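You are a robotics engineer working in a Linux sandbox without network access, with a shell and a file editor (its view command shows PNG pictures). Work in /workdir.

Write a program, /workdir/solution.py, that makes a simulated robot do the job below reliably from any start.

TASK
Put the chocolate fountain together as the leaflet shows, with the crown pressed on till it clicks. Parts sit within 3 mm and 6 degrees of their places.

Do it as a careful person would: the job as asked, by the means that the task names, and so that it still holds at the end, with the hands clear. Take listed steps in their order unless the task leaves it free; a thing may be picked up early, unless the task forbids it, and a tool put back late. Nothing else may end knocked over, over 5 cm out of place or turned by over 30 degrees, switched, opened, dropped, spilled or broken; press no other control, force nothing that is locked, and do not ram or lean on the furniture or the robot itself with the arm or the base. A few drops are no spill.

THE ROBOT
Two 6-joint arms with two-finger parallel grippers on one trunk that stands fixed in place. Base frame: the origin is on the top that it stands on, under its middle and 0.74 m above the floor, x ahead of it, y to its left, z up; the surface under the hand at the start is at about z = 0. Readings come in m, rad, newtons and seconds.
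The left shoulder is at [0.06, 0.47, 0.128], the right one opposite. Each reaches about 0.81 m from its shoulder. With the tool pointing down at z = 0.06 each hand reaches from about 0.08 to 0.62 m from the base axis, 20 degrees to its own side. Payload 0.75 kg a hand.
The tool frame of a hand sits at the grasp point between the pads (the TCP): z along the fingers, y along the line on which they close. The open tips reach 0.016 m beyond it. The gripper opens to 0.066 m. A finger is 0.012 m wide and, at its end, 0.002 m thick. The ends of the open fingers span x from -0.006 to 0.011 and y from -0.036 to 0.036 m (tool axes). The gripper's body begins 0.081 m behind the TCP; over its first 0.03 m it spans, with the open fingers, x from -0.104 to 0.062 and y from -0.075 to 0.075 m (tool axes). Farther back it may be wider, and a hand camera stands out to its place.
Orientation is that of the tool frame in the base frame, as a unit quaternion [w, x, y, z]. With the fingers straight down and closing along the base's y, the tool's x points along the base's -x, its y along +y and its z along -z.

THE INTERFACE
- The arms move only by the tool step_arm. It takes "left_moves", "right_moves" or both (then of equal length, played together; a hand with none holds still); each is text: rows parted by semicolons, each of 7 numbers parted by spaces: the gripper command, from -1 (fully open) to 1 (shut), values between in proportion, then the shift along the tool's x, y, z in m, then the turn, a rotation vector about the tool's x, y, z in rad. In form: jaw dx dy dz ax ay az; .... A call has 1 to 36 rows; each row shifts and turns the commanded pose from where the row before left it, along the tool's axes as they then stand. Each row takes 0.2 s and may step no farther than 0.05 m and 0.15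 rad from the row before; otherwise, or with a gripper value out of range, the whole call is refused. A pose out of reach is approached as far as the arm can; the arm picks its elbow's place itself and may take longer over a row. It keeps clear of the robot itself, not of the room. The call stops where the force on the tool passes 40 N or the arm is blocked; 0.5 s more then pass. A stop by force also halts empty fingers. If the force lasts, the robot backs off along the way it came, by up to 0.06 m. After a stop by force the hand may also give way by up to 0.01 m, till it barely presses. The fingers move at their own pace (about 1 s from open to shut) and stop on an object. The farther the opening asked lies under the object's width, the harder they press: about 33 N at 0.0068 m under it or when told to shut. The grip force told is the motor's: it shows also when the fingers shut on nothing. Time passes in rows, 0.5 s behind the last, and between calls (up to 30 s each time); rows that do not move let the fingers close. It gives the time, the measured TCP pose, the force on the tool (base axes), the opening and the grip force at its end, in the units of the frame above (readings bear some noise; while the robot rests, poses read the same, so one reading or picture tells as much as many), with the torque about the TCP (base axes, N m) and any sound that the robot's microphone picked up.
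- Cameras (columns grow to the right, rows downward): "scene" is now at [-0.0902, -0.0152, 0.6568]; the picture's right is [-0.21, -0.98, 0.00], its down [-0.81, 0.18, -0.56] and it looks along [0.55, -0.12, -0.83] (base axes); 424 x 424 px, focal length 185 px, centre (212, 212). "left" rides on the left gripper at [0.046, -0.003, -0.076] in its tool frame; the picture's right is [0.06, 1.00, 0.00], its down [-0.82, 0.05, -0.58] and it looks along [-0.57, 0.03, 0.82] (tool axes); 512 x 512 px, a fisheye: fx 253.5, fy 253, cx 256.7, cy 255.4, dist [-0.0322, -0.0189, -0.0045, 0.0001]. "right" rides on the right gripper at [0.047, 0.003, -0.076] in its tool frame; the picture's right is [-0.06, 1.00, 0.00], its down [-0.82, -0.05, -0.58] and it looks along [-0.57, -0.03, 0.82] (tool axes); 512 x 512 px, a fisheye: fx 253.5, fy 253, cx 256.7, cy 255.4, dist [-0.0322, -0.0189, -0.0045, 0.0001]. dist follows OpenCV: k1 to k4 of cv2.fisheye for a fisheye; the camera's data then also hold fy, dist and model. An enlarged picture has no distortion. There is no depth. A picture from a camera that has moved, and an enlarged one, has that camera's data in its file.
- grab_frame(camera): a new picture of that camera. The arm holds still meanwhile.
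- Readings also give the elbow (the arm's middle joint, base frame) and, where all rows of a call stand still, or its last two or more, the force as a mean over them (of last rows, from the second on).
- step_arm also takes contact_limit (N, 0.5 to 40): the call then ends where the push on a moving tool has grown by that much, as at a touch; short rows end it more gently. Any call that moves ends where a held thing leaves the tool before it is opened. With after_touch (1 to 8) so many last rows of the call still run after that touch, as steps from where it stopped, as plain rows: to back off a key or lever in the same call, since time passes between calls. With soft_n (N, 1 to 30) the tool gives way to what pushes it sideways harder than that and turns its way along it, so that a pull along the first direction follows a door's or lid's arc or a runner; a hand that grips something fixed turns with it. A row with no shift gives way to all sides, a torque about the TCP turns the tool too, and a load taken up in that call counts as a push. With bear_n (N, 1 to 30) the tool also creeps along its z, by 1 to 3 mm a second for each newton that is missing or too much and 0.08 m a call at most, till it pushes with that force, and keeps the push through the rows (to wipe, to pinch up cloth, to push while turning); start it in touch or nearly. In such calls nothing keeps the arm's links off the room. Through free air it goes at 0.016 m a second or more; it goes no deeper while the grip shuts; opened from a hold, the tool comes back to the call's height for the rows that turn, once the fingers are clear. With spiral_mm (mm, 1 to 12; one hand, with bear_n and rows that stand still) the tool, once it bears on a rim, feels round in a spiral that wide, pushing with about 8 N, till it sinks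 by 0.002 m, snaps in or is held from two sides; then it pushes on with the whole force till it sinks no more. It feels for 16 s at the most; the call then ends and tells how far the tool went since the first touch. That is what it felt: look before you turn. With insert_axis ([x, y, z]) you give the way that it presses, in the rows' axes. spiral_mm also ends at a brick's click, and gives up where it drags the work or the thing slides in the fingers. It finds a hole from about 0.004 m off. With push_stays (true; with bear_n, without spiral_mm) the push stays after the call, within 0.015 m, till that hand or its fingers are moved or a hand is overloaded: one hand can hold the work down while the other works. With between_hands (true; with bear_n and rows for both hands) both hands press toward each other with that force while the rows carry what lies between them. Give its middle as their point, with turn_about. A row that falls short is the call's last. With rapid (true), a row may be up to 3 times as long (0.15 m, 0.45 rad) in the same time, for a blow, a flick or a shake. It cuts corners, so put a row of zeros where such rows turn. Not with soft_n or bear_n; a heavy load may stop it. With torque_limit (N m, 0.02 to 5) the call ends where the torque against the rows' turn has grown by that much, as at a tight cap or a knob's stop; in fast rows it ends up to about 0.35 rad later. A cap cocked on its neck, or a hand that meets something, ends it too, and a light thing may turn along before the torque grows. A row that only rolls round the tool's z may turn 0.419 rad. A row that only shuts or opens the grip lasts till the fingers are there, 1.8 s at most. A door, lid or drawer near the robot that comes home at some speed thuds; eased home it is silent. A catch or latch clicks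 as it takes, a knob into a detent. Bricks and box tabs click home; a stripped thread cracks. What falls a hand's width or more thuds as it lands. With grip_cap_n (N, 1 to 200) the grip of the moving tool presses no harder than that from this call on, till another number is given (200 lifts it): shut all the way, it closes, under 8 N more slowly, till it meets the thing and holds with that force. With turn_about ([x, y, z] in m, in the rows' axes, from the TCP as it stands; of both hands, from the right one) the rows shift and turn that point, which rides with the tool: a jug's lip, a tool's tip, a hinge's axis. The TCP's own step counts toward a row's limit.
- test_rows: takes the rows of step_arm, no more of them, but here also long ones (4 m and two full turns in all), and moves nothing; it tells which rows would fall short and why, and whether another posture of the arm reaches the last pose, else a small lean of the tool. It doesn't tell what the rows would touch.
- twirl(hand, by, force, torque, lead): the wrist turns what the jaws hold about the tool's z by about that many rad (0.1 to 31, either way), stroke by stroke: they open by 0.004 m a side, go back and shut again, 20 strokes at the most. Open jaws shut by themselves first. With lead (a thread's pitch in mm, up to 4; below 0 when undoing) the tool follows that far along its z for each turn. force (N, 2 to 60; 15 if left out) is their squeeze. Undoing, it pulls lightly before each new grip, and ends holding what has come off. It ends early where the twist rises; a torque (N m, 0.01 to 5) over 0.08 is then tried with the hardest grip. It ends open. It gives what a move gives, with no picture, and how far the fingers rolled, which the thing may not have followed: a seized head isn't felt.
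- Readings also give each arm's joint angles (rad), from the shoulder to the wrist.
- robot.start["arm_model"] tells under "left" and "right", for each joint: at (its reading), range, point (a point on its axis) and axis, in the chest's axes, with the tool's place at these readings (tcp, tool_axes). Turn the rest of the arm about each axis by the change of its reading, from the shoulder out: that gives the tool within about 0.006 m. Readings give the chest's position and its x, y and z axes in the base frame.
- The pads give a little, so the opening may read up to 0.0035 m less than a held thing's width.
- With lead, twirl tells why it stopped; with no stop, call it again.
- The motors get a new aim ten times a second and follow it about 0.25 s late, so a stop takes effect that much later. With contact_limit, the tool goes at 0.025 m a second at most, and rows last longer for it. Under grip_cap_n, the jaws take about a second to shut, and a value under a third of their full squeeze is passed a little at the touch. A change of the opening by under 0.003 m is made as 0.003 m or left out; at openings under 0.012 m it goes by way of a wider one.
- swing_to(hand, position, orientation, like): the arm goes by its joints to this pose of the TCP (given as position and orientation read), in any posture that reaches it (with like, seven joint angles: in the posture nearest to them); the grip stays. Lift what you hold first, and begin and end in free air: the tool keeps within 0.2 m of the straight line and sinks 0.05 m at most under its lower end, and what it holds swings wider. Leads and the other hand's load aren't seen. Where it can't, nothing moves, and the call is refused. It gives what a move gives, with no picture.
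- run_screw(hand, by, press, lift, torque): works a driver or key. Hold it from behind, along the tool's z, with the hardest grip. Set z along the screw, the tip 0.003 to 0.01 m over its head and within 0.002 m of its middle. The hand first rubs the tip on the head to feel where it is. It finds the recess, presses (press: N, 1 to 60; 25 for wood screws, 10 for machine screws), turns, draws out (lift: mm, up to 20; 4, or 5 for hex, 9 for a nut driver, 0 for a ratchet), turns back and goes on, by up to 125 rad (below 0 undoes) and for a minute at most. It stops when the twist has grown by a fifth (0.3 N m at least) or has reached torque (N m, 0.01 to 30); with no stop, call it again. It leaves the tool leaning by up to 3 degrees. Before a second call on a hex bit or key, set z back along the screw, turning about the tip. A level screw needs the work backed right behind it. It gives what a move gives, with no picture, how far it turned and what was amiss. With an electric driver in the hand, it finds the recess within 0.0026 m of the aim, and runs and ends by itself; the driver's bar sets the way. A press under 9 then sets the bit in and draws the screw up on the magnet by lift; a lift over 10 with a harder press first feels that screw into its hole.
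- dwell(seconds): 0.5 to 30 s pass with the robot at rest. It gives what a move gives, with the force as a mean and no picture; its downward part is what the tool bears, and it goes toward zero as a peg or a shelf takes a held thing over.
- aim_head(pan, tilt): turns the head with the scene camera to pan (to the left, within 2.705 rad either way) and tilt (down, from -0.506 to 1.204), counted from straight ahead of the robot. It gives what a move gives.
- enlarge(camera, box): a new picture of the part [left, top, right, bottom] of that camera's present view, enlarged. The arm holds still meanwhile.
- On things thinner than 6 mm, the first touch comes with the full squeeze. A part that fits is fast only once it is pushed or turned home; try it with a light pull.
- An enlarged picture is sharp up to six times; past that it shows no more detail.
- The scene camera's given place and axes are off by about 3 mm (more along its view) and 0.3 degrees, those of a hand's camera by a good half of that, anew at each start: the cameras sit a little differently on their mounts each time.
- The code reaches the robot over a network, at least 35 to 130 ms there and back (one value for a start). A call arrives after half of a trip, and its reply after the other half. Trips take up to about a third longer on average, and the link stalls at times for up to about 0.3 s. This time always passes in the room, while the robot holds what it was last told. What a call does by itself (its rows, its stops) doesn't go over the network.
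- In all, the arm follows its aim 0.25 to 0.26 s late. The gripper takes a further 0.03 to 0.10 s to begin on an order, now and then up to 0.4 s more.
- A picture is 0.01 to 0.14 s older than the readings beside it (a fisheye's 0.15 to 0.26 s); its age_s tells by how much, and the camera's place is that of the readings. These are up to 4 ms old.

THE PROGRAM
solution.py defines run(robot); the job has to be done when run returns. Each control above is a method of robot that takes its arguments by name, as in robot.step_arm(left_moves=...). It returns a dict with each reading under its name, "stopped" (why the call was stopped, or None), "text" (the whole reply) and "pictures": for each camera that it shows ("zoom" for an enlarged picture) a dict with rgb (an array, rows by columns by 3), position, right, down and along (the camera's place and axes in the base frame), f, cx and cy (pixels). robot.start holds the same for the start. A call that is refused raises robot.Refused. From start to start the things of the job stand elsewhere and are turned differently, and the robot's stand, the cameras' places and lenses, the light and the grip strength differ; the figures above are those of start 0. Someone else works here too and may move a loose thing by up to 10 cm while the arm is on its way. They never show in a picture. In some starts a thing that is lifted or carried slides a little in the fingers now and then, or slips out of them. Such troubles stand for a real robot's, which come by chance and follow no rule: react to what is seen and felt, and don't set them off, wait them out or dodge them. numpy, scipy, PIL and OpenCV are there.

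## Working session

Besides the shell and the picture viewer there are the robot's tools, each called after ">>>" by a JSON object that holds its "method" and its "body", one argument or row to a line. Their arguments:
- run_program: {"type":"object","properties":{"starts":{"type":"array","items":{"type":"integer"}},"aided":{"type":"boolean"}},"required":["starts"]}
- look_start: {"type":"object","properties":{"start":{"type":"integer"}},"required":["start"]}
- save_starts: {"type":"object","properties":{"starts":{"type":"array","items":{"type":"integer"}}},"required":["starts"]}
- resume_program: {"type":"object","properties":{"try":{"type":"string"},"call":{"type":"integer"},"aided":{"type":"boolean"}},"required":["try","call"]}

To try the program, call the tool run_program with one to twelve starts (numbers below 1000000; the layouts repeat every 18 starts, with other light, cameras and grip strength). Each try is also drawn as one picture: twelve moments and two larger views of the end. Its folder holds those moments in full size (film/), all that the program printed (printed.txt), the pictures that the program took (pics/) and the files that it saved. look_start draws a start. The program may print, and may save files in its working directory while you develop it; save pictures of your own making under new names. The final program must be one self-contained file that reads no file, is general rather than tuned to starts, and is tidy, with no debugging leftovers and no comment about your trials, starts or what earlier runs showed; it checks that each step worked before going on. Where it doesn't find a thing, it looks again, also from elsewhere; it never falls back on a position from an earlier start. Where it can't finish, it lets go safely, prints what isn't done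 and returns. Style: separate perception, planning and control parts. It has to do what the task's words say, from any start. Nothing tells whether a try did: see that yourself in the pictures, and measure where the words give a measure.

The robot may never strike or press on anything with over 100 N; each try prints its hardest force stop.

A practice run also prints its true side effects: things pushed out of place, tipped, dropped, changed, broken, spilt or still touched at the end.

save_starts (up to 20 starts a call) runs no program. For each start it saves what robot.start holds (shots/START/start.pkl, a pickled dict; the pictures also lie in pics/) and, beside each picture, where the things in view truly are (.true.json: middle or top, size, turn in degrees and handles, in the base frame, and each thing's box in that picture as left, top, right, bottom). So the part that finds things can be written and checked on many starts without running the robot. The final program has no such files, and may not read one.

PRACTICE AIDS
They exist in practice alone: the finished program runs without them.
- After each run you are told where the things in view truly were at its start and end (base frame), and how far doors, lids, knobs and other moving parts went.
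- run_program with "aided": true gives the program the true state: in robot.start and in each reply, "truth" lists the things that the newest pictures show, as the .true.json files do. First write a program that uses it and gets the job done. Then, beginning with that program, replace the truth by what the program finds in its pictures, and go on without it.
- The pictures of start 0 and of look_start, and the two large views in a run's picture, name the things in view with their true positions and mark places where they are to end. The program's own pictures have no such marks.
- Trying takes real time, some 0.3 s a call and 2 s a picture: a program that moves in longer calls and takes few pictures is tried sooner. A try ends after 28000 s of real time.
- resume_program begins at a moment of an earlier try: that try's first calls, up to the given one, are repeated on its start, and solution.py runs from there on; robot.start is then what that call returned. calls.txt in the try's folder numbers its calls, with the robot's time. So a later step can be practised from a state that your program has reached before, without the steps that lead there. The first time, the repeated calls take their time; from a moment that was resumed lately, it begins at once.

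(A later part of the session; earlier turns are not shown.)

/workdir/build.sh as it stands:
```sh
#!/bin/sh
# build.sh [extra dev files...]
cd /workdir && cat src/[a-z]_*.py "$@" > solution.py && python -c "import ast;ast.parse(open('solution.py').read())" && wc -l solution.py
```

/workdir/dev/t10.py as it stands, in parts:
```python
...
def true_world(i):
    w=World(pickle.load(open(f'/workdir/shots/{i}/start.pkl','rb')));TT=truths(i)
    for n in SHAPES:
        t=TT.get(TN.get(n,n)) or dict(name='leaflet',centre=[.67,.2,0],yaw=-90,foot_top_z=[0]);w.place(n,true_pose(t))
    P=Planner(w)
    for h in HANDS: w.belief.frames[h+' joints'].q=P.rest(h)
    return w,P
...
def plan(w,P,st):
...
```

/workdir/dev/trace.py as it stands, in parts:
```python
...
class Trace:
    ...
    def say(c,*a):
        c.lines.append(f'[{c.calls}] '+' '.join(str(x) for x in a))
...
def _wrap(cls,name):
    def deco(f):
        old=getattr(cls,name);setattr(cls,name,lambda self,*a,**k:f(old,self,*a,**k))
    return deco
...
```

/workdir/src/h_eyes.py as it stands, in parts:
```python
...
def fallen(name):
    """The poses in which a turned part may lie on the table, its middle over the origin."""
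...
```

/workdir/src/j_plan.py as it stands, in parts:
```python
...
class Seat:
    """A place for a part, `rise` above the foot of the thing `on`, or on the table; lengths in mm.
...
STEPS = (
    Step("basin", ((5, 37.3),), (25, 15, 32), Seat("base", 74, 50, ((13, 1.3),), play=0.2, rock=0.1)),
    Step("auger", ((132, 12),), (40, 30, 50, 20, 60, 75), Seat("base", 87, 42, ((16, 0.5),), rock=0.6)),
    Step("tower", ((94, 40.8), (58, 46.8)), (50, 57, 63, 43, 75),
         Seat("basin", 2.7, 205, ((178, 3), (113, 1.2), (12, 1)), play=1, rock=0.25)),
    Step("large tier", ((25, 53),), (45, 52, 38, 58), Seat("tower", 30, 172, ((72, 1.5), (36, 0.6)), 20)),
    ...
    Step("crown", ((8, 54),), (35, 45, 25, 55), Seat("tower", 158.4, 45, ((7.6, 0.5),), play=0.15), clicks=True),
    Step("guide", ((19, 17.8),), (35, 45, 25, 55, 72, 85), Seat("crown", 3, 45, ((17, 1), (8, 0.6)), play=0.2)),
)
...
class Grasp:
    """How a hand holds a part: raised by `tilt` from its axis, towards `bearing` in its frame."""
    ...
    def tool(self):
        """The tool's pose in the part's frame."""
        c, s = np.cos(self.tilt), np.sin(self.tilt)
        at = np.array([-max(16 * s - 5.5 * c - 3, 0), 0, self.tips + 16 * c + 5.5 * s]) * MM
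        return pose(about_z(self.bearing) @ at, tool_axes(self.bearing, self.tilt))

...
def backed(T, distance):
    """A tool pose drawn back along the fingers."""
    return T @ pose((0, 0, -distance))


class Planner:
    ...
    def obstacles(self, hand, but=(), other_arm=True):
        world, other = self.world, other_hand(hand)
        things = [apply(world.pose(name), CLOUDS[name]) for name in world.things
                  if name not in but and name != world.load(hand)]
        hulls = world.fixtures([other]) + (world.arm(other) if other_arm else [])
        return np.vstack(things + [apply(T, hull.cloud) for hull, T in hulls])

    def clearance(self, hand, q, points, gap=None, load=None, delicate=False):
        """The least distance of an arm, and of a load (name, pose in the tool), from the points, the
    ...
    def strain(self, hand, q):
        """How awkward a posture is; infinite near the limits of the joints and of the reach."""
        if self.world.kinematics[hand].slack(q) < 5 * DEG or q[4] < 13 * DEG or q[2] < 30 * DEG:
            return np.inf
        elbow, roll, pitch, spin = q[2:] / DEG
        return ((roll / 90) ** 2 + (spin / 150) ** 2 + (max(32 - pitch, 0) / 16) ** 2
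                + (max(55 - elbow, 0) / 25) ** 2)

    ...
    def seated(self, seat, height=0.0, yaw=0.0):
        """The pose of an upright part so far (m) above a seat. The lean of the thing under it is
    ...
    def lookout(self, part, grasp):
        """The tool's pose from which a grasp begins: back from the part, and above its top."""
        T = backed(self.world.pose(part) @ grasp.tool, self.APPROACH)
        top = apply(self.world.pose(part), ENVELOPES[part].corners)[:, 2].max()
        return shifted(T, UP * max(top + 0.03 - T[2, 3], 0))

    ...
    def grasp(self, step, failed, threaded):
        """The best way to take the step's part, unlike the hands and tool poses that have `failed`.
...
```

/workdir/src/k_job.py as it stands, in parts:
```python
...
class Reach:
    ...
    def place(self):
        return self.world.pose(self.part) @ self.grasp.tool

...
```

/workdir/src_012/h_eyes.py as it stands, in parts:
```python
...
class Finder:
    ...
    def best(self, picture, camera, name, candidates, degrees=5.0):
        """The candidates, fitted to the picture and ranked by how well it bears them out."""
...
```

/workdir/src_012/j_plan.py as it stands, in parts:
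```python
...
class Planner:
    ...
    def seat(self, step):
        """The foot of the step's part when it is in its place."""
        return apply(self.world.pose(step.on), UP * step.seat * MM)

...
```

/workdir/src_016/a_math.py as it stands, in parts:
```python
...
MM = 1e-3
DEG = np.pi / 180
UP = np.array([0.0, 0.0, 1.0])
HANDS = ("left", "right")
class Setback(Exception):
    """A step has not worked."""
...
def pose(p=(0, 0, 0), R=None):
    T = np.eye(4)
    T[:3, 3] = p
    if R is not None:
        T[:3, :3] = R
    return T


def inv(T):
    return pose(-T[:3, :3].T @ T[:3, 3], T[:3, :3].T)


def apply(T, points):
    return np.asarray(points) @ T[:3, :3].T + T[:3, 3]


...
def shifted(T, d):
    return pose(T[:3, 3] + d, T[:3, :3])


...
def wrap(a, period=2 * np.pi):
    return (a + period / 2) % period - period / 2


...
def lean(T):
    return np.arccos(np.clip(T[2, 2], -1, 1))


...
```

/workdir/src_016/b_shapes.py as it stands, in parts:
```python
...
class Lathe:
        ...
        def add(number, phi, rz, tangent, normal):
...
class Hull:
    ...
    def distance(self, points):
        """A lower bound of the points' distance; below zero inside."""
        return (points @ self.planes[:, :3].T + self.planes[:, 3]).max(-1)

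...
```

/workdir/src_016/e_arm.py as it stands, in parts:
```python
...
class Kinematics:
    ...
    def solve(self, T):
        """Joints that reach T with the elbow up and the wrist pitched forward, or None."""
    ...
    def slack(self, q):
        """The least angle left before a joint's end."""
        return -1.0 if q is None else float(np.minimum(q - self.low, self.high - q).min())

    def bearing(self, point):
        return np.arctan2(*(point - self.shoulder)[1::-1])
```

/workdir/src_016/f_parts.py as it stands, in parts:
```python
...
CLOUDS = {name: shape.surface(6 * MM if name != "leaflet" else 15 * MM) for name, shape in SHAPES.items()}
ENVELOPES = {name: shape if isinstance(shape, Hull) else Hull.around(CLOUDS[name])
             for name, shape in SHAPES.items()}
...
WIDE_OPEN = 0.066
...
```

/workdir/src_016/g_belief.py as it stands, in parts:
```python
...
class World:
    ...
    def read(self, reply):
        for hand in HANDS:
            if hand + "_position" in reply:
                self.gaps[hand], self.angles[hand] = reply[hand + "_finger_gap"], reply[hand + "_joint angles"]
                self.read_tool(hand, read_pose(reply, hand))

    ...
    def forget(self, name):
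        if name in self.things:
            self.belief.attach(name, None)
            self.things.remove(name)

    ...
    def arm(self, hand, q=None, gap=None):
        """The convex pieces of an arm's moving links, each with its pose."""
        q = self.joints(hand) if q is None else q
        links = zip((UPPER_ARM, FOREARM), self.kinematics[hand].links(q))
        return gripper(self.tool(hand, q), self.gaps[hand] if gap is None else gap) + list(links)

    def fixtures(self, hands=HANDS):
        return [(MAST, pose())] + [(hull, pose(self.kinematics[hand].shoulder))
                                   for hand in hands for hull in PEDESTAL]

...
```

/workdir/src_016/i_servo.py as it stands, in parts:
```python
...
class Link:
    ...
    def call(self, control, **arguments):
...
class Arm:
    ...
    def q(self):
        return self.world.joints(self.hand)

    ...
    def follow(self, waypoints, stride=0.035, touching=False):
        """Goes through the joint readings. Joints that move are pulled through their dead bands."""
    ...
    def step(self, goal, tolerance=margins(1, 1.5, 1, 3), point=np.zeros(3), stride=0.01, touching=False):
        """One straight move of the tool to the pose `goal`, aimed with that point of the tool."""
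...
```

```bash
cd /workdir/dev; cat > t17.py <<'E'
from t10 import *
for i in (0,4,7,15,2,12):
  w,P=true_world(i)
  for st in STEPS[:-1]: w.place(st.part,pose(UP*st.seat.rise*MM),st.seat.on)
  st=STEPS[-1];h='left';pts=P.obstacles(h,['guide'],other_arm=False)
  for tilt in (60,66,72,85):
    g=Grasp(h,19,17.8,tilt*DEG,0);rows=[]
    for yaw in P.BEARINGS:
        poses=[P.seated(st.seat,s*st.seat.clear*MM,yaw)@g.tool for s in (0,.3,1)];poses+=[backed(poses[0],b) for b in (.03,.08)]
        qs=[w.solve(h,T) for T in poses]
        if any(q is None for q in qs): continue
        rows.append((max(P.strain(h,q) for q in qs),min(P.clearance(h,q,pts,.026,delicate=True) for q in qs)*1e3,min(q[4] for q in qs)/DEG,min(q[2] for q in qs)/DEG))
    print(i,tilt,len(rows),[np.round(r,1).tolist() for r in sorted(rows,key=lambda r:(r[0],-r[2]))[:2]])
E
OPENBLAS_NUM_THREADS=1 python t17.py
```

```text
0 60 13 [[0.3, 1.2, 25.6, 82.1], [0.4, 1.4, 24.9, 82.3]]
0 66 14 [[0.7, -1.0, 30.8, 85.0], [0.7, -1.0, 29.7, 85.4]]
0 72 15 [[1.0, -20.9, 79.7, 52.7], [1.0, -3.6, 78.7, 54.0]]
0 85 15 [[1.4, -4.5, 90.5, 46.3], [1.4, -33.8, 80.8, 62.6]]
4 60 19 [[0.5, 1.3, 28.1, 108.1], [0.5, 1.3, 29.5, 107.9]]
4 66 20 [[1.0, -1.0, 38.5, 110.1], [1.0, -1.0, 105.3, 52.1]]
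4 72 20 [[1.1, -3.4, 106.3, 55.9], [1.1, -3.4, 105.1, 58.1]]
4 85 20 [[1.3, -4.0, 109.0, 63.4], [1.3, -4.2, 108.0, 65.5]]
7 60 12 [[0.3, 1.2, 29.9, 74.4], [0.3, 1.2, 24.3, 76.3]]
7 66 12 [[0.7, -1.0, 25.7, 80.4], [0.7, -1.0, 35.7, 76.7]]
7 72 14 [[1.0, -3.6, 74.8, 48.8], [1.0, -3.3, 72.2, 52.3]]
7 85 14 [[1.4, -4.5, 84.0, 45.3], [1.4, -5.1, 75.3, 59.8]]
15 60 21 [[0.4, 1.2, 25.6, 116.6], [0.5, 1.1, 25.0, 116.6]]
15 66 21 [[0.9, -1.1, 34.7, 119.5], [0.9, -1.0, 35.5, 119.3]]
15 72 21 [[1.1, -3.6, 102.2, 78.5], [1.1, -10.7, 101.7, 79.2]]
15 85 23 [[1.3, -5.1, 106.1, 84.8], [1.3, -26.8, 105.6, 85.5]]
2 60 17 [[0.5, 1.3, 33.5, 96.3], [0.5, 1.2, 33.9, 96.2]]
2 66 17 [[0.9, -1.0, 30.8, 101.6], [0.9, -1.0, 30.4, 101.7]]
2 72 17 [[1.1, -33.2, 90.6, 65.9], [1.1, -3.4, 90.2, 66.5]]
2 85 17 [[1.3, -35.0, 102.7, 54.4], [1.3, -3.4, 102.4, 55.1]]
12 60 17 [[0.5, 1.3, 32.0, 99.8], [0.5, 1.2, 24.5, 101.6]]
12 66 17 [[0.9, -1.0, 28.8, 105.2], [0.9, -1.0, 33.1, 104.1]]
12 72 18 [[1.1, -3.0, 99.2, 55.4], [1.1, -32.7, 92.2, 68.2]]
12 85 19 [[1.3, -34.3, 104.4, 57.3], [1.3, -3.4, 101.5, 63.7]]
```

```bash
cd /workdir; sed -i 's/((19, 17.8),), (35, 45, 25, 55, 72, 85)/((19, 17.8), (26, 17.8)), (35, 45, 25, 55, 70, 80)/' src/j_plan.py; cd dev; cat > t18.py <<'E'
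from t10 import *
rng=np.random.default_rng(0)
for i in map(int,sys.argv[2:]):
  for part in sys.argv[1:2]:
   for rep in range(4):
    w,P=true_world(i)
    for st in STEPS:
        if st.part==part: break
        w.place(st.part,pose(UP*st.seat.rise*MM),st.seat.on)
    rests=[T for T in fallen(part) if 80*DEG<lean(T)<130*DEG];p0=w.pose(part)[:3,3]*(1,1,0)
    for _ in range(200):
        T=shifted(rests[rng.integers(len(rests))],p0+np.r_[rng.uniform(-.12,.12,2)*(.4 if part=='guide' else 1),0]);pts=apply(T,CLOUDS[part])
        if all(hull.distance(apply(inv(B),pts)).min()>0.004 for hull,B in [(ENVELOPES[o],w.pose(o)) for o in w.things if o!=part]+w.fixtures()): break
    w.place(part,T);h=HANDS[T[1,3]<0];b=w.kinematics[h].bearing(T[:3,3]);m=apply(T,UP*st.holds[0][0]*MM)
    print(i,'r %.2f'%np.hypot(*(m-w.kinematics[h].shoulder)[:2]),'axis %.0f'%(wrap(np.arctan2(T[1,2],T[0,2])-b)/DEG),end='')
    if P.grasp(st,[],False): plan(w,P,st);continue
    pts=P.obstacles(h,[part],other_arm=False);rows=[]
    for tilt in st.tilts:
      for b in P.BEARINGS:
        g=Grasp(h,*st.holds[0],tilt*DEG,b);A=T@g.tool
        qs=[w.solve(h,B) for B in [A,backed(A,.035),backed(A,.08),shifted(A,.04*UP),P.lookout(part,g)]]
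        if any(q is None for q in qs): continue
        rows.append((min(P.clearance(h,q,pts,g.opening,delicate=True) for q in qs)*1e3,min(w.kinematics[h].slack(q) for q in qs)/DEG,tilt,*(qs[0][2:]/DEG)))
    print(' NONE',[np.round(r).astype(int).tolist() for r in sorted(rows,key=lambda r:-min(r[0]-4,r[1]-5))[:3]],flush=True)
E
export OPENBLAS_NUM_THREADS=1; (timeout 500 python t18.py auger 0 2 4 15 > /tmp/a.txt 2>&1 &) ; timeout 500 python t18.py guide 0 7 9 15 > /tmp/b.txt 2>&1; sleep 15; cat /tmp/a.txt /tmp/b.txt | cut -c1-150
```

```text
Traceback (most recent call last):
  File "/workdir/dev/t18.py", line 14, in <module>
    w.place(part,T);h=HANDS[T[1,3]<0];b=w.kinematics[h].bearing(T[:3,3]);m=apply(T,UP*st.holds[0][0]*MM)
                      ~~~~~^^^^^^^^^^
TypeError: tuple indices must be integers or slices, not numpy.bool
Traceback (most recent call last):
  File "/workdir/dev/t18.py", line 14, in <module>
    w.place(part,T);h=HANDS[T[1,3]<0];b=w.kinematics[h].bearing(T[:3,3]);m=apply(T,UP*st.holds[0][0]*MM)
                      ~~~~~^^^^^^^^^^
TypeError: tuple indices must be integers or slices, not numpy.bool
```

```bash
cd /workdir/dev; sed -i 's/HANDS\[T\[1,3\]<0\]/HANDS[int(T[1,3]<0)]/' t18.py; export OPENBLAS_NUM_THREADS=1; (timeout 500 python t18.py auger 0 2 4 15 > /tmp/a.txt 2>&1 &) ; timeout 500 python t18.py guide 0 7 9 15 > /tmp/b.txt 2>&1; sleep 15; cat /tmp/a.txt /tmp/b.txt | cut -c1-150
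```

```text
0 r 0.42 axis 154 NONE [[-7, -1, 75, 127, 54, 24, 162], [-9, 10, 75, 123, 22, 25, -165], [-11, 32, 75, 119, -1, 31, -142]]
0 r 0.52 axis -14 NONE []
0 r 0.49 axis 55 NONE [[0, 6, 75, 54, -2, 95, -42], [-13, 25, 75, 64, -9, 85, -36], [-14, 31, 75, 72, -17, 76, -28]]
0 r 0.41 axis 180   auger       right tips 132 tilt 75 cost 1.5 1.4 pick [119.  19.  36.] fit [115.  81.  75.] routes 1 3 1 1 far 0.23 rise 18 across 
2 r 0.63 axis 61 NONE [[-16, 10, 75, 42, -43, 72, -20], [-22, 13, 75, 52, -55, 66, -6], [-27, 13, 75, 58, -68, 65, 7]]
2 r 0.48 axis 6 NONE [[4, 21, 75, 63, -10, 88, 3], [3, 20, 75, 63, -18, 89, 9], [2, 20, 75, 62, -1, 89, -4]]
2 r 0.44 axis 75   auger       right tips 132 tilt 60 cost 0.7 0.8 pick [ 75. -22.  87.] fit [113.  65.  36.] routes 1 3 1 1 far 0.23 rise 18 across 1
2 r 0.57 axis -147   auger       right tips 132 tilt 50 cost 1.6 0.4 pick [88. 50. 41.] fit [105.  43.  42.] routes 1 3 1 1 far 0.23 rise 18 across 11
4 r 0.71 axis -81 NONE [[-22, 5, 75, 36, 49, 52, 31], [-27, 8, 75, 48, 69, 44, 9], [-41, 8, 75, 54, 89, 44, -13]]
4 r 0.50 axis 156   auger       left  tips 132 tilt 50 cost 2.8 0.5 pick [112. -64.  28.] fit [106. -49.  51.] routes 1 3 1 1 far 0.23 rise 18 across 
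4 r 0.75 axis -34 NONE []
4 r 0.69 axis 2   auger       left  tips 132 tilt 60 cost 0.7 0.9 pick [ 57. -31.  78.] fit [114. -67.  49.] routes 1 2 1 1 far 0.23 rise 18 across 12
15 r 0.54 axis 113 NONE [[-7, 42, 75, 98, -30, 26, -67], [-12, 39, 75, 89, -21, 41, -78], [-14, 27, 75, 64, -16, 73, -89]]
15 r 0.56 axis -174 NONE [[1, 18, 75, 73, 27, 61, 154], [-7, 22, 75, 70, 36, 67, 150], [-8, 31, 60, 90, 43, 39, 139]]
15 r 0.64 axis -16 NONE []
15 r 0.60 axis -106   auger       right tips 132 tilt 50 cost 2.2 0.3 pick [ 89. -38.  22.] fit [72. 35. 47.] routes 2 3 2 1 far 0.23 rise 18 across 1
0 r 0.30 axis -24   guide left NO YAW; spare None
0 r 0.24 axis -114   guide left NO YAW; spare None
0 r 0.30 axis -116   guide left NO YAW; spare None
0 r 0.29 axis -23   guide left NO YAW; spare None
7 r 0.21 axis 123   guide left NO YAW; spare None
7 r 0.22 axis -52   guide left NO YAW; spare None
7 r 0.30 axis -35   guide left NO YAW; spare None
7 r 0.26 axis 91   guide left NO YAW; spare None
9 r 0.23 axis 144 NONE [[3, 25, 80, 153, -46, 46, -75], [-8, 31, 80, 147, -43, 55, -76], [-8, 22, 70, 156, -59, 49, -55]]
9 r 0.28 axis 9   guide left NO YAW; spare None
9 r 0.31 axis -96   guide left NO YAW; spare None
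9 r 0.28 axis 143   guide left NO YAW; spare None
15 r 0.45 axis -52   guide left NO YAW; spare None
15 r 0.47 axis -96   guide left NO YAW; spare None
15 r 0.43 axis 149   guide left NO YAW; spare None
15 r 0.43 axis -115   guide left NO YAW; spare None
```

```bash
cd /workdir; diff -rq src src_016; grep -n '"guide"' src/j_plan.py; cd dev; cat > t17.py <<'E'
from t10 import *
for i in (0,15):
  w,P=true_world(i)
  for st in STEPS[:-1]: w.place(st.part,pose(UP*st.seat.rise*MM),st.seat.on)
  st=STEPS[-1];h='left';pts=P.obstacles(h,['guide'],other_arm=False)
  for tips in (19,23,26,28):
   for tilt in (62,66,70,80):
    g=Grasp(h,tips,17.8,tilt*DEG,0);rows=[]
    for yaw in P.BEARINGS:
        poses=[P.seated(st.seat,s*st.seat.clear*MM,yaw)@g.tool for s in (0,.3,1)];poses+=[backed(poses[0],b) for b in (.03,.08)]
        qs=[w.solve(h,T) for T in poses]
        if any(q is None for q in qs): continue
        s=max(P.strain(h,q) for q in qs)
        if s<np.inf: rows.append((min(P.clearance(h,q,pts,.026,delicate=True) for q in qs)*1e3,s))
    print(i,tips,tilt,len(rows),np.round(max(rows),1))
w,P=true_world(0);T=[T for T in fallen('guide') if 80*DEG<lean(T)<130*DEG][0];w.place('guide',shifted(T,(.35,.42,0)));pts=P.obstacles('left',['guide'],other_arm=False)
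for tips in (19,26):
  for tilt in (55,62,66,70,80):
    r=[]
    for b in P.BEARINGS:
        g=Grasp('left',tips,17.8,tilt*DEG,b);q=w.solve('left',w.pose('guide')@g.tool)
        if q is not None: r.append(P.clearance('left',q,pts,g.opening,delicate=True)*1e3)
    print('pick',tips,tilt,'%.1f'%max(r))
E
OPENBLAS_NUM_THREADS=1 python t17.py
```

```text
Files src/d_match.py and src_016/d_match.py differ
Files src/h_eyes.py and src_016/h_eyes.py differ
Files src/j_plan.py and src_016/j_plan.py differ
Files src/k_job.py and src_016/k_job.py differ
42:    Step("guide", ((19, 17.8), (26, 17.8)), (35, 45, 25, 55, 70, 80), Seat("crown", 3, 45, ((17, 1), (8, 0.6)), play=0.2)),
0 19 62 13 [0.6 0.5]
0 19 66 12 [-1.   0.7]
0 19 70 12 [-2.5  1.1]
0 19 80 14 [-3.4  2.1]
0 23 62 13 [4.5 0.5]
0 23 66 12 [3.  0.7]
0 23 70 12 [1.1 1. ]
0 23 80 14 [-2.6  2. ]
0 26 62 13 [7.3 0.5]
0 26 66 12 [5.9 0.7]
0 26 70 12 [4. 1.]
0 26 80 14 [-0.2  1.9]
0 28 62 13 [9.3 0.5]
0 28 66 12 [7.9 0.7]
0 28 70 12 [6. 1.]
0 28 80 14 [1.3 2. ]
15 19 62 19 [0.6 0.9]
15 19 66 17 [-1.  1.]
15 19 70 16 [-2.5  1.2]
15 19 80 16 [-3.3  1.6]
15 23 62 18 [4.5 0.9]
15 23 66 16 [3. 1.]
15 23 70 16 [1.1 1.2]
15 23 80 16 [-2.6  1.6]
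15 26 62 17 [7.3 0.9]
15 26 66 16 [5.9 1. ]
15 26 70 16 [4.  1.1]
15 26 80 16 [-0.2  1.3]
15 28 62 17 [9.3 0.9]
15 28 66 16 [7.9 1. ]
15 28 70 16 [6.  1.1]
15 28 80 16 [1.3 1.5]
pick 19 55 -14.8
pick 19 62 4.1
pick 19 66 10.9
pick 19 70 13.2
pick 19 80 19.5
pick 26 55 -17.1
pick 26 62 -0.6
pick 26 66 1.6
pick 26 70 3.9
pick 26 80 10.2
```

```bash
cd /workdir; python - <<'E'
def sub(f,a,b):
    s=open(f).read();assert s.count(a)==1,(f,a,s.count(a));open(f,'w').write(s.replace(a,b))
sub('src/j_plan.py','''((19, 17.8), (26, 17.8)), (35, 45, 25, 55, 70, 80), Seat("crown"''','''((19, 17.8), (26, 17.8)), (35, 45, 25, 55, 68, 73),
         Seat("crown"''')
sub('src/j_plan.py','(40, 30, 50, 20, 60, 75)','(40, 30, 50, 20, 60, 75, 88)')
E
cd dev; export OPENBLAS_NUM_THREADS=1; (timeout 500 python t18.py auger 0 2 > /tmp/a.txt 2>&1 &) ; timeout 500 python t18.py guide 0 9 15 > /tmp/b.txt 2>&1; sleep 5; cat /tmp/a.txt /tmp/b.txt | cut -c1-150
```

```text
0 r 0.42 axis 154 NONE [[-2, 4, 88, 114, 25, 43, -171], [1, -2, 88, 118, 43, 42, 170], [-7, -1, 75, 127, 54, 24, 162]]
0 r 0.52 axis -14   auger       right tips 132 tilt 88 cost 0.0 1.5 pick [67. 11. 73.] fit [102.  82.  99.] routes 1 3 1 1 far 0.23 rise 18 across 90 
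0 r 0.49 axis 55   auger       right tips 132 tilt 88 cost 1.4 1.4 pick [58. 12. 91.] fit [ 92.  78. 107.] routes 1 3 1 1 far 0.23 rise 18 across 95 t
0 r 0.41 axis 180   auger       right tips 132 tilt 75 cost 1.5 1.4 pick [119.  19.  36.] fit [115.  81.  75.] routes 1 3 1 1 far 0.23 rise 18 across 
2 r 0.63 axis 61 NONE [[4, 12, 88, 37, -16, 73, -41], [1, 19, 88, 53, -27, 59, -31], [-8, 22, 88, 64, -42, 50, -17]]
2 r 0.48 axis 6   auger       right tips 132 tilt 88 cost 2.3 3.5 pick [ 80. -11.  68.] fit [133. 142.  46.] routes 1 2 1 1 far 0.23 rise 18 across 12
2 r 0.44 axis 75   auger       right tips 132 tilt 60 cost 0.7 0.8 pick [ 75. -22.  87.] fit [113.  65.  36.] routes 1 3 1 1 far 0.23 rise 18 across 1
2 r 0.57 axis -147   auger       right tips 132 tilt 50 cost 1.6 0.4 pick [88. 50. 41.] fit [105.  43.  42.] routes 1 3 1 1 far 0.23 rise 18 across 11
0 r 0.30 axis -24   guide       left  tips 26 tilt 73 cost 2.1 4.1 pick [100.   9.  87.] fit [ 62. -73.  79.] routes 1 2 1 1 far 0.19 rise 18 across 1
0 r 0.24 axis -114   guide       left  tips 26 tilt 73 cost 2.4 4.1 pick [145.  45.  54.] fit [ 62. -73.  79.] routes 1 2 1 1 far 0.19 rise 18 across 
0 r 0.30 axis -116   guide       left  tips 26 tilt 73 cost 2.4 4.1 pick [136.  48.  52.] fit [ 62. -73.  79.] routes 1 2 1 1 far 0.19 rise 18 across 
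0 r 0.29 axis -23   guide       left  tips 26 tilt 73 cost 2.1 4.1 pick [103.   9.  86.] fit [ 62. -73.  79.] routes 1 2 1 1 far 0.19 rise 18 across 1
9 r 0.21 axis 104   guide       left  tips 26 tilt 73 cost 2.3 4.1 pick [145. -39.  59.] fit [ 65. -73.  87.] routes 1 2 1 1 far 0.19 rise 18 across 1
9 r 0.22 axis -71   guide       left  tips 26 tilt 73 cost 2.2 4.1 pick [131.  25.  70.] fit [ 65. -73.  87.] routes 1 2 1 1 far 0.19 rise 18 across 1
9 r 0.30 axis -50   guide       left  tips 26 tilt 73 cost 2.1 4.1 pick [106.  19.  82.] fit [ 65. -73.  87.] routes 1 2 1 1 far 0.19 rise 18 across 1
9 r 0.25 axis 75   guide       left  tips 26 tilt 73 cost 2.2 4.1 pick [126. -28.  70.] fit [ 65. -73.  87.] routes 1 2 1 1 far 0.19 rise 18 across 10
15 r 0.40 axis 154   guide       left  tips 26 tilt 73 cost 3.2 4.2 pick [133. -70.  24.] fit [ 90. -69. 103.] routes 1 2 1 1 far 0.19 rise 18 across 
15 r 0.46 axis 19 NONE [[-33, 6, 73, 61, -40, 103, 2], [-40, 9, 73, 64, -48, 102, 8], [-42, -4, 68, 57, -48, 108, 6]]
15 r 0.46 axis 151   guide       left  tips 26 tilt 73 cost 3.0 4.2 pick [121. -61.  26.] fit [ 90. -69. 103.] routes 1 2 1 1 far 0.19 rise 18 across 
15 r 0.45 axis -52   guide left NO YAW; spare None
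```

```bash
cd /workdir; cat > dev/sabotage2.py <<'E'

# ---- development only: topples parts on purpose ----
class Sab:
    parts={'auger':55,'tower':55,'guide':130};done=set();rng=None
@_wrap(Handling,'carry')
def _(old,self,seat):
    if self.part in Sab.parts and self.part not in Sab.done:
        Sab.done.add(self.part);arm=self.arm;w=self.world;best=None
        pts=self.planner.obstacles(self.hand)
        for s in (1,-1):
            q=arm.q.copy();q[5]+=s*Sab.parts[self.part]*DEG
            if arm.kinematics.slack(q)<0.1: continue
            qs=[arm.q+(q-arm.q)*t for t in (.5,1)]
            c=min(self.planner.clearance(self.hand,k,pts,load=(self.part,w.pose(self.part,self.tool))) for k in qs)
            if best is None or c>best[0]: best=(c,q)
        arm.follow([best[1]]);j=max(1-2*(w.gaps[self.hand]+0.016)/WIDE_OPEN,-1)
        arm.link.call("step_arm",**{self.hand+"_moves":f"{j} 0 0 0 0 0 0;"*3+f"{j} 0 0 0 0 0 0"})
        arm.step(backed(w.tool(self.hand),0.04)) if False else None
        arm.link.call("step_arm",**{self.hand+"_moves":"1 0 0 0 0 0 0"})
        Trace.say('SABOTAGE',self.part,'clear %.0f'%(best[0]/MM),'gap',w.gaps[self.hand])
        arm.adrift=True;w.forget(self.part);raise Setback('sabotage')
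    return old(self,seat)
E
./build.sh dev/trace.py dev/sabotage2.py
```

```text
2530 solution.py
```

>>> {"method": "run_program", "body": {
  "starts": [1,3,7,9,12,16],
  "aided": true
}}

```text
start 1: the program ran to its end; ended at 519 s after 318 calls; force stops 0; side effects: none; picture: runs/017_start1/film.png
truly, at the start (base frame, m): fountain base middle [0.252, -0.061, 0.052], turned -180.0 degrees; basin middle [0.31, 0.143, 0.018], turned -92.0 degrees; auger middle [0.431, -0.254, 0.098], turned -61.0 degrees; tower middle [0.497, -0.437, 0.083], turned 45.0 degrees; large tier middle [0.24, -0.273, 0.018], turned -20.0 degrees; middle tier middle [0.227, -0.485, 0.018], turned 167.0 degrees; small tier middle [0.509, -0.093, 0.018], turned -115.0 degrees; auger guide middle [0.459, 0.218, 0.017], turned -176.0 degrees; crown middle [0.253, 0.317, 0.011], turned -39.0 degrees; drying peg middle [0.431, -0.254, 0.015], turned -61.0 degrees; leaflet middle [0.621, 0.235, 0.133], turned -81.0 degrees
truly, at the end (base frame, m): fountain base middle [0.252, -0.061, 0.052], turned -180.0 degrees; basin middle [0.252, -0.062, 0.092], turned -120.0 degrees; auger middle [0.252, -0.061, 0.171], turned 5.0 degrees; tower middle [0.574, -0.336, 0.024], turned -70.0 degrees; large tier middle [0.24, -0.273, 0.018], turned -20.0 degrees; middle tier middle [0.227, -0.485, 0.018], turned 167.0 degrees; small tier middle [0.509, -0.093, 0.018], turned -115.0 degrees; auger guide middle [0.459, 0.218, 0.017], turned -176.0 degrees; crown middle [0.253, 0.317, 0.011], turned -39.0 degrees
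Not fitted: tower, large tier, middle tier, small tier, crown, guide (neither hand can get at the tower).
[112] SETBACK sabotage
[220] SETBACK sabotage
[241] SETBACK neither hand can get at the tower
[256] SETBACK neither hand can get at the tower
[271] SETBACK neither hand can get at the tower
[286] SETBACK neither hand can get at the tower
[301] SETBACK neither hand can get at the tower
[316] SETBACK neither hand can get at the tower
[318] END t 1155 cpu 338

start 3: the program ran to its end; ended at 468 s after 234 calls; force stops 0; side effects: none; picture: runs/017_start3/film.png
truly, at the start (base frame, m): fountain base middle [0.223, 0.04, 0.052], turned -95.0 degrees; basin middle [0.147, 0.286, 0.018], turned 107.0 degrees; auger middle [0.403, -0.094, 0.098], turned -91.0 degrees; tower middle [0.423, -0.231, 0.083], turned -144.0 degrees; large tier middle [0.147, -0.186, 0.018], turned -128.0 degrees; middle tier middle [0.313, -0.391, 0.018], turned 150.0 degrees; small tier middle [0.367, 0.23, 0.018], turned 18.0 degrees; auger guide middle [0.43, 0.435, 0.017], turned 166.0 degrees; crown middle [0.333, 0.37, 0.011], turned -159.0 degrees; leaflet middle [0.57, 0.32, 0.133], turned -90.0 degrees; drying peg middle [0.403, -0.094, 0.015], turned -91.0 degrees
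truly, at the end (base frame, m): fountain base middle [0.223, 0.04, 0.052], turned -95.0 degrees; basin middle [0.223, 0.04, 0.092], turned -6.0 degrees; auger middle [0.635, -0.167, 0.012], turned -20.0 degrees; tower middle [0.423, -0.231, 0.083], turned -144.0 degrees; large tier middle [0.147, -0.186, 0.018], turned -128.0 degrees; middle tier middle [0.313, -0.391, 0.018], turned 150.0 degrees; small tier middle [0.367, 0.23, 0.018], turned 18.0 degrees; auger guide middle [0.43, 0.435, 0.017], turned 166.0 degrees; crown middle [0.333, 0.37, 0.011], turned -159.0 degrees; leaflet middle [0.57, 0.32, 0.133], turned -90.0 degrees
Not fitted: auger, tower, large tier, middle tier, small tier, crown, guide (neither hand can get at the auger).
[111] SETBACK sabotage
[137] SETBACK neither hand can get at the auger
[156] SETBACK neither hand can get at the auger
[175] SETBACK neither hand can get at the auger
[194] SETBACK neither hand can get at the auger
[213] SETBACK neither hand can get at the auger
[232] SETBACK neither hand can get at the auger
[234] END t 1300 cpu 508

start 7: the program ran to its end; ended at 1302 s after 719 calls; force stops 0; side effects: none; picture: runs/017_start7/film.png
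truly, at the start (base frame, m): fountain base middle [0.296, -0.085, 0.052], turned 87.0 degrees; basin middle [0.23, 0.149, 0.018], turned -72.0 degrees; auger middle [0.433, -0.264, 0.098], turned -84.0 degrees; tower middle [0.316, -0.574, 0.083], turned 20.0 degrees; large tier middle [0.216, -0.347, 0.018], turned -116.0 degrees; middle tier middle [0.595, -0.369, 0.018], turned -96.0 degrees; small tier middle [0.487, -0.072, 0.018], turned 108.0 degrees; auger guide middle [0.299, 0.347, 0.017], turned 106.0 degrees; crown middle [0.395, 0.362, 0.011], turned 66.0 degrees; drying peg middle [0.433, -0.264, 0.015], turned -84.0 degrees
truly, at the end (base frame, m): fountain base middle [0.296, -0.085, 0.052], turned 87.0 degrees; basin middle [0.296, -0.084, 0.092], turned -51.0 degrees; auger middle [0.296, -0.085, 0.171], turned 177.0 degrees; tower middle [0.296, -0.084, 0.16], turned 140.0 degrees; large tier middle [0.297, -0.084, 0.125], turned 34.0 degrees; middle tier middle [0.297, -0.084, 0.161], turned -21.0 degrees; small tier middle [0.296, -0.084, 0.197], turned 103.0 degrees; auger guide middle [0.297, -0.084, 0.255], turned -26.0 degrees; crown middle [0.296, -0.084, 0.246], turned -170.0 degrees
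The fountain is put together.
[108] SETBACK the right arm stopped short: stopped in row 11 (right hand): the held thing left the tool; the c
[140] SETBACK the auger cannot be reached from this side
[240] SETBACK sabotage
[540] SETBACK the crown is not where it was
[614] SOUND heard: snap
[638] SETBACK sabotage
[658] SETBACK the guide cannot be reached from this side
[719] END t 2140 cpu 488

start 9: the program ran to its end; ended at 1237 s after 700 calls; force stops 0; side effects: none; picture: runs/017_start9/film.png
truly, at the start (base frame, m): fountain base middle [0.259, -0.037, 0.052], turned -85.0 degrees; basin middle [0.223, 0.221, 0.018], turned -98.0 degrees; auger middle [0.374, -0.214, 0.098], turned -121.0 degrees; tower middle [0.329, -0.327, 0.083], turned -180.0 degrees; large tier middle [0.12, -0.261, 0.018], turned 114.0 degrees; middle tier middle [0.385, -0.452, 0.018], turned 88.0 degrees; small tier middle [0.412, -0.004, 0.018], turned 88.0 degrees; auger guide middle [0.321, 0.416, 0.017], turned 142.0 degrees; crown middle [0.395, 0.323, 0.011], turned -62.0 degrees; drying peg middle [0.374, -0.214, 0.015], turned -121.0 degrees; leaflet middle [0.605, 0.201, 0.133], turned -88.0 degrees
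truly, at the end (base frame, m): fountain base middle [0.259, -0.037, 0.052], turned -85.0 degrees; basin middle [0.259, -0.037, 0.092], turned 175.0 degrees; auger middle [0.259, -0.037, 0.171], turned 9.0 degrees; tower middle [0.259, -0.038, 0.16], turned -1.0 degrees; large tier middle [0.259, -0.038, 0.125], turned 111.0 degrees; middle tier middle [0.259, -0.038, 0.161], turned -102.0 degrees; small tier middle [0.259, -0.038, 0.197], turned 26.0 degrees; auger guide middle [0.259, -0.038, 0.255], turned -127.0 degrees; crown middle [0.259, -0.038, 0.246], turned 161.0 degrees
The fountain is put together.
[110] SETBACK sabotage
[218] SETBACK sabotage
[336] SETBACK the left arm stopped short: stopped in row 10 (left hand): the held thing left the tool; the com
[603] SOUND heard: snap
[629] SETBACK sabotage
[700] END t 1867 cpu 365

start 12: the program ran to its end; ended at 3146 s after 612 calls; force stops 0; side effects: none; picture: runs/017_start12/film.png
truly, at the start (base frame, m): fountain base middle [0.166, -0.011, 0.052], turned 94.0 degrees; basin middle [0.12, 0.205, 0.018], turned -93.0 degrees; auger middle [0.393, -0.132, 0.098], turned -113.0 degrees; tower middle [0.31, -0.252, 0.083], turned -157.0 degrees; large tier middle [0.076, -0.21, 0.018], turned -100.0 degrees; middle tier middle [0.494, -0.362, 0.018], turned 72.0 degrees; small tier middle [0.342, 0.128, 0.018], turned 19.0 degrees; auger guide middle [0.282, 0.314, 0.017], turned 84.0 degrees; crown middle [0.264, 0.444, 0.011], turned -101.0 degrees; leaflet middle [0.535, 0.293, 0.133], turned -91.0 degrees; drying peg middle [0.393, -0.132, 0.015], turned -113.0 degrees
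truly, at the end (base frame, m): fountain base middle [0.166, -0.011, 0.052], turned 94.0 degrees; basin middle [0.165, -0.011, 0.092], turned -166.0 degrees; auger middle [0.396, -0.101, 0.026], turned -129.0 degrees; tower middle [0.31, -0.252, 0.083], turned -157.0 degrees; large tier middle [0.076, -0.21, 0.018], turned -100.0 degrees; middle tier middle [0.494, -0.362, 0.018], turned 72.0 degrees; small tier middle [0.342, 0.128, 0.018], turned 19.0 degrees; auger guide middle [0.282, 0.314, 0.017], turned 84.0 degrees; crown middle [0.264, 0.444, 0.011], turned -101.0 degrees; leaflet middle [0.535, 0.293, 0.133], turned -91.0 degrees
Not fitted: auger, tower, large tier, middle tier, small tier, crown, guide (the auger is not found).
[52] SETBACK the basin is not where it was
[145] SETBACK sabotage
[228] SETBACK the auger is not found
[304] SETBACK the auger is not found
[380] SETBACK the auger is not found
[456] SETBACK the auger is not found
[532] SETBACK the auger is not found
[609] SETBACK the auger is not found
[612] END t 11238 cpu 8820

start 16: the program ran to its end; ended at 868 s after 534 calls; force stops 0; side effects: none; picture: runs/017_start16/film.png
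truly, at the start (base frame, m): fountain base middle [0.288, -0.041, 0.052], turned -108.0 degrees; basin middle [0.27, 0.183, 0.018], turned 87.0 degrees; auger middle [0.524, -0.207, 0.098], turned -88.0 degrees; tower middle [0.544, -0.102, 0.083], turned 107.0 degrees; large tier middle [0.369, -0.283, 0.018], turned -86.0 degrees; middle tier middle [0.379, -0.459, 0.018], turned 59.0 degrees; small tier middle [0.475, 0.078, 0.018], turned -156.0 degrees; auger guide middle [0.465, 0.322, 0.017], turned 149.0 degrees; crown middle [0.196, 0.338, 0.011], turned 70.0 degrees; drying peg middle [0.524, -0.207, 0.015], turned -88.0 degrees; leaflet middle [0.661, 0.226, 0.133], turned -89.0 degrees
truly, at the end (base frame, m): fountain base middle [0.288, -0.041, 0.052], turned -108.0 degrees; basin middle [0.288, -0.042, 0.092], turned -16.0 degrees; auger middle [0.288, -0.041, 0.171], turned 160.0 degrees; tower middle [0.617, -0.124, 0.024], turned 58.0 degrees; large tier middle [0.369, -0.283, 0.018], turned -86.0 degrees; middle tier middle [0.379, -0.459, 0.018], turned 59.0 degrees; small tier middle [0.475, 0.078, 0.018], turned -156.0 degrees; auger guide middle [0.465, 0.322, 0.017], turned 149.0 degrees; crown middle [0.196, 0.338, 0.011], turned 70.0 degrees
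Not fitted: tower, large tier, middle tier, small tier, crown, guide (neither hand can get at the tower).
[117] SOUND heard: thud
[118] SETBACK sabotage
[149] SETBACK the auger cannot be reached from this side
[343] SETBACK the auger is not home
[375] SETBACK the fingers have not got the auger
[426] SETBACK sabotage
[447] SETBACK neither hand can get at the tower
[464] SETBACK neither hand can get at the tower
[481] SETBACK neither hand can get at the tower
[498] SETBACK neither hand can get at the tower
[515] SETBACK neither hand can get at the tower
[532] SETBACK neither hand can get at the tower
[534] END t 1725 cpu 535
```

```bash
cd /workdir
for s in 1 7 9 16; do echo "--- $s"; grep "SABOT\|SEARCH\|== fetch \(auger\|tower\|guide\)\|SETBACK\|GATE auger\|RESULT \(auger\|guide\)\|== insp" runs/017_start$s/trace.txt | grep -v "SETBACK sab" | head -24 | sed 's/\[ *-\?0\.[0-9 .-]*\]//' | cut -c1-110; done
```

```text
--- 1
[93] == fetch auger right tips 132 tilt 40 bearing 80 t 242
[112] SABOTAGE auger clear 35 gap 0.0
[119] == inspect basin True 
[135] SEARCH scene auger  True [ 538.85 -182.61   12.43] lean 90 on None cpu 90
[136] == fetch auger right tips 132 tilt 88 bearing 110 t 567
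[180]   GATE auger 16.0 True
[193] RESULT auger  lean 0.1 [0.087, 0.255] [0.252, -0.061, 0.171] 0
[201] == fetch tower right tips 94 tilt 50 bearing 100 t 814
[220] SABOTAGE tower clear 35 gap 0.0
[227] == inspect auger True 
[241] SEARCH scene tower  True [ 495.86 -363.33   30.93] lean 94 on None cpu 16
[241] SETBACK neither hand can get at the tower
[243] == inspect auger True 
[256] SEARCH scene tower  True [ 496.55 -363.9    30.33] lean 94 on None cpu 16
[256] SETBACK neither hand can get at the tower
[258] == inspect auger True 
[271] SEARCH scene tower  True [ 496.55 -363.95   30.32] lean 94 on None cpu 14
[271] SETBACK neither hand can get at the tower
[273] == inspect auger True 
[286] SEARCH scene tower  True [ 496.56 -363.99   30.33] lean 94 on None cpu 13
[286] SETBACK neither hand can get at the tower
[288] == inspect auger True 
[301] SEARCH scene tower  True [ 496.49 -363.98   30.36] lean 94 on None cpu 14
[301] SETBACK neither hand can get at the tower
--- 7
[91] == fetch auger right tips 132 tilt 40 bearing 130 t 275
[108] SETBACK the right arm stopped short: stopped in row 11 (right hand): the held thing left the tool; the c
[115] == inspect basin True 
[133] SEARCH scene auger  True [ 520.84 -201.36   12.55] lean 90 on None cpu 104
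[134] == fetch auger right tips 132 tilt 88 bearing 260 t 624
[140] SETBACK the auger cannot be reached from this side
[144] == inspect basin True 
[155] == fetch auger right tips 132 tilt 88 bearing 260 t 673
[197]   GATE auger 16.0 True
[212] RESULT auger  lean 0.1 [0.087, 0.255] [0.296, -0.084, 0.171] 0
[219] == fetch tower right tips 94 tilt 50 bearing 240 t 923
[240] SABOTAGE tower clear 18 gap 0.0338
[247] == inspect auger True 
[261] SEARCH scene tower  True [ 287.27 -564.31   30.94] lean 94 on None cpu 21
[261] == fetch tower right tips 94 tilt 50 bearing 0 t 1056
[346] SEARCH scene block  True [ 431.08 -265.3    -0.03] lean 0 on None cpu 4
[540] SETBACK the crown is not where it was
[545] == inspect small tier True 
[555] SEARCH scene crown  True [332.4  428.62   0.01] lean 0 on None cpu 1
[621] == fetch guide left tips 26 tilt 45 bearing 70 t 1925
[638] SABOTAGE guide clear 42 gap 0.0
[645] == inspect crown True 
[654] SEARCH scene guide  True [285.01 457.62  19.47] lean 108 on None cpu 11
[654] == fetch guide left tips 26 tilt 68 bearing 0 t 1995
--- 9
[91] == fetch auger right tips 132 tilt 40 bearing 150 t 240
[110] SABOTAGE auger clear 38 gap 0.0
[117] == inspect basin True 
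[133] SEARCH scene auger  True [ 537.83 -139.15   11.97] lean 90 on None cpu 76
[134] == fetch auger right tips 132 tilt 60 bearing 130 t 504
[179]   GATE auger 16.0 True
[190] RESULT auger  lean 0.1 [0.087, 0.255] [0.259, -0.037, 0.171] 0
[199] == fetch tower right tips 94 tilt 50 bearing 300 t 657
[218] SABOTAGE tower clear 36 gap 0.0
[225] == inspect auger True 
[239] SEARCH scene tower  True [ 331.53 -367.85   29.43] lean 94 on None cpu 18
[239] == fetch tower right tips 94 tilt 57 bearing 0 t 774
[336] SETBACK the left arm stopped short: stopped in row 10 (left hand): the held thing left the tool; the com
[344] == inspect tower True 
[357] SEARCH scene large tier  True [ 119.96 -259.75    0.03] lean 0 on None cpu 2
[610] == fetch guide left tips 19 tilt 35 bearing 50 t 1629
[629] SABOTAGE guide clear 38 gap 0.0
[636] == inspect crown True 
[645] SEARCH scene guide  True [331.21 451.19  -0.01] lean 0 on None cpu 9
[645] == fetch guide left tips 19 tilt 35 bearing 60 t 1713
[696] RESULT guide  lean 0.1 [0.238, 0.272] [0.259, -0.038, 0.255] 0
[700] == inspect guide True 
--- 16
[101] == fetch auger right tips 132 tilt 40 bearing 150 t 285
[118] SABOTAGE auger clear 34 gap 0.0
[125] == inspect basin True 
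[143] SEARCH scene auger  True [ 471.42 -102.18   13.21] lean 86 on None cpu 99
[144] == fetch auger right tips 132 tilt 60 bearing 270 t 626
[149] SETBACK the auger cannot be reached from this side
[152] == inspect basin True 
[163] == fetch auger right tips 132 tilt 88 bearing 270 t 663
[200]   GATE auger 16.0 False
[228]   GATE auger 16.0 False
[250]   GATE auger 16.0 False
[267]   GATE auger 16.0 False
[279]   GATE auger 16.0 True
[343] RESULT auger  lean 0.3 [0.087, 0.255] [0.288, -0.041, 0.171] 0
[343] SETBACK the auger is not home
[349] == inspect basin True 
[360] == fetch auger left tips 132 tilt 40 bearing 130 t 1406
[375] SETBACK the fingers have not got the auger
[381] == inspect basin True 
[399] SEARCH scene auger  True [289.37 -43.83  86.58] lean 0 on base cpu 7
[409] == fetch tower right tips 94 tilt 50 bearing 60 t 1477
[426] SABOTAGE tower clear 34 gap 0.0
[433] == inspect auger True 
[447] SEARCH scene tower  True [549.34 -83.59  29.65] lean 94 on None cpu 13
```

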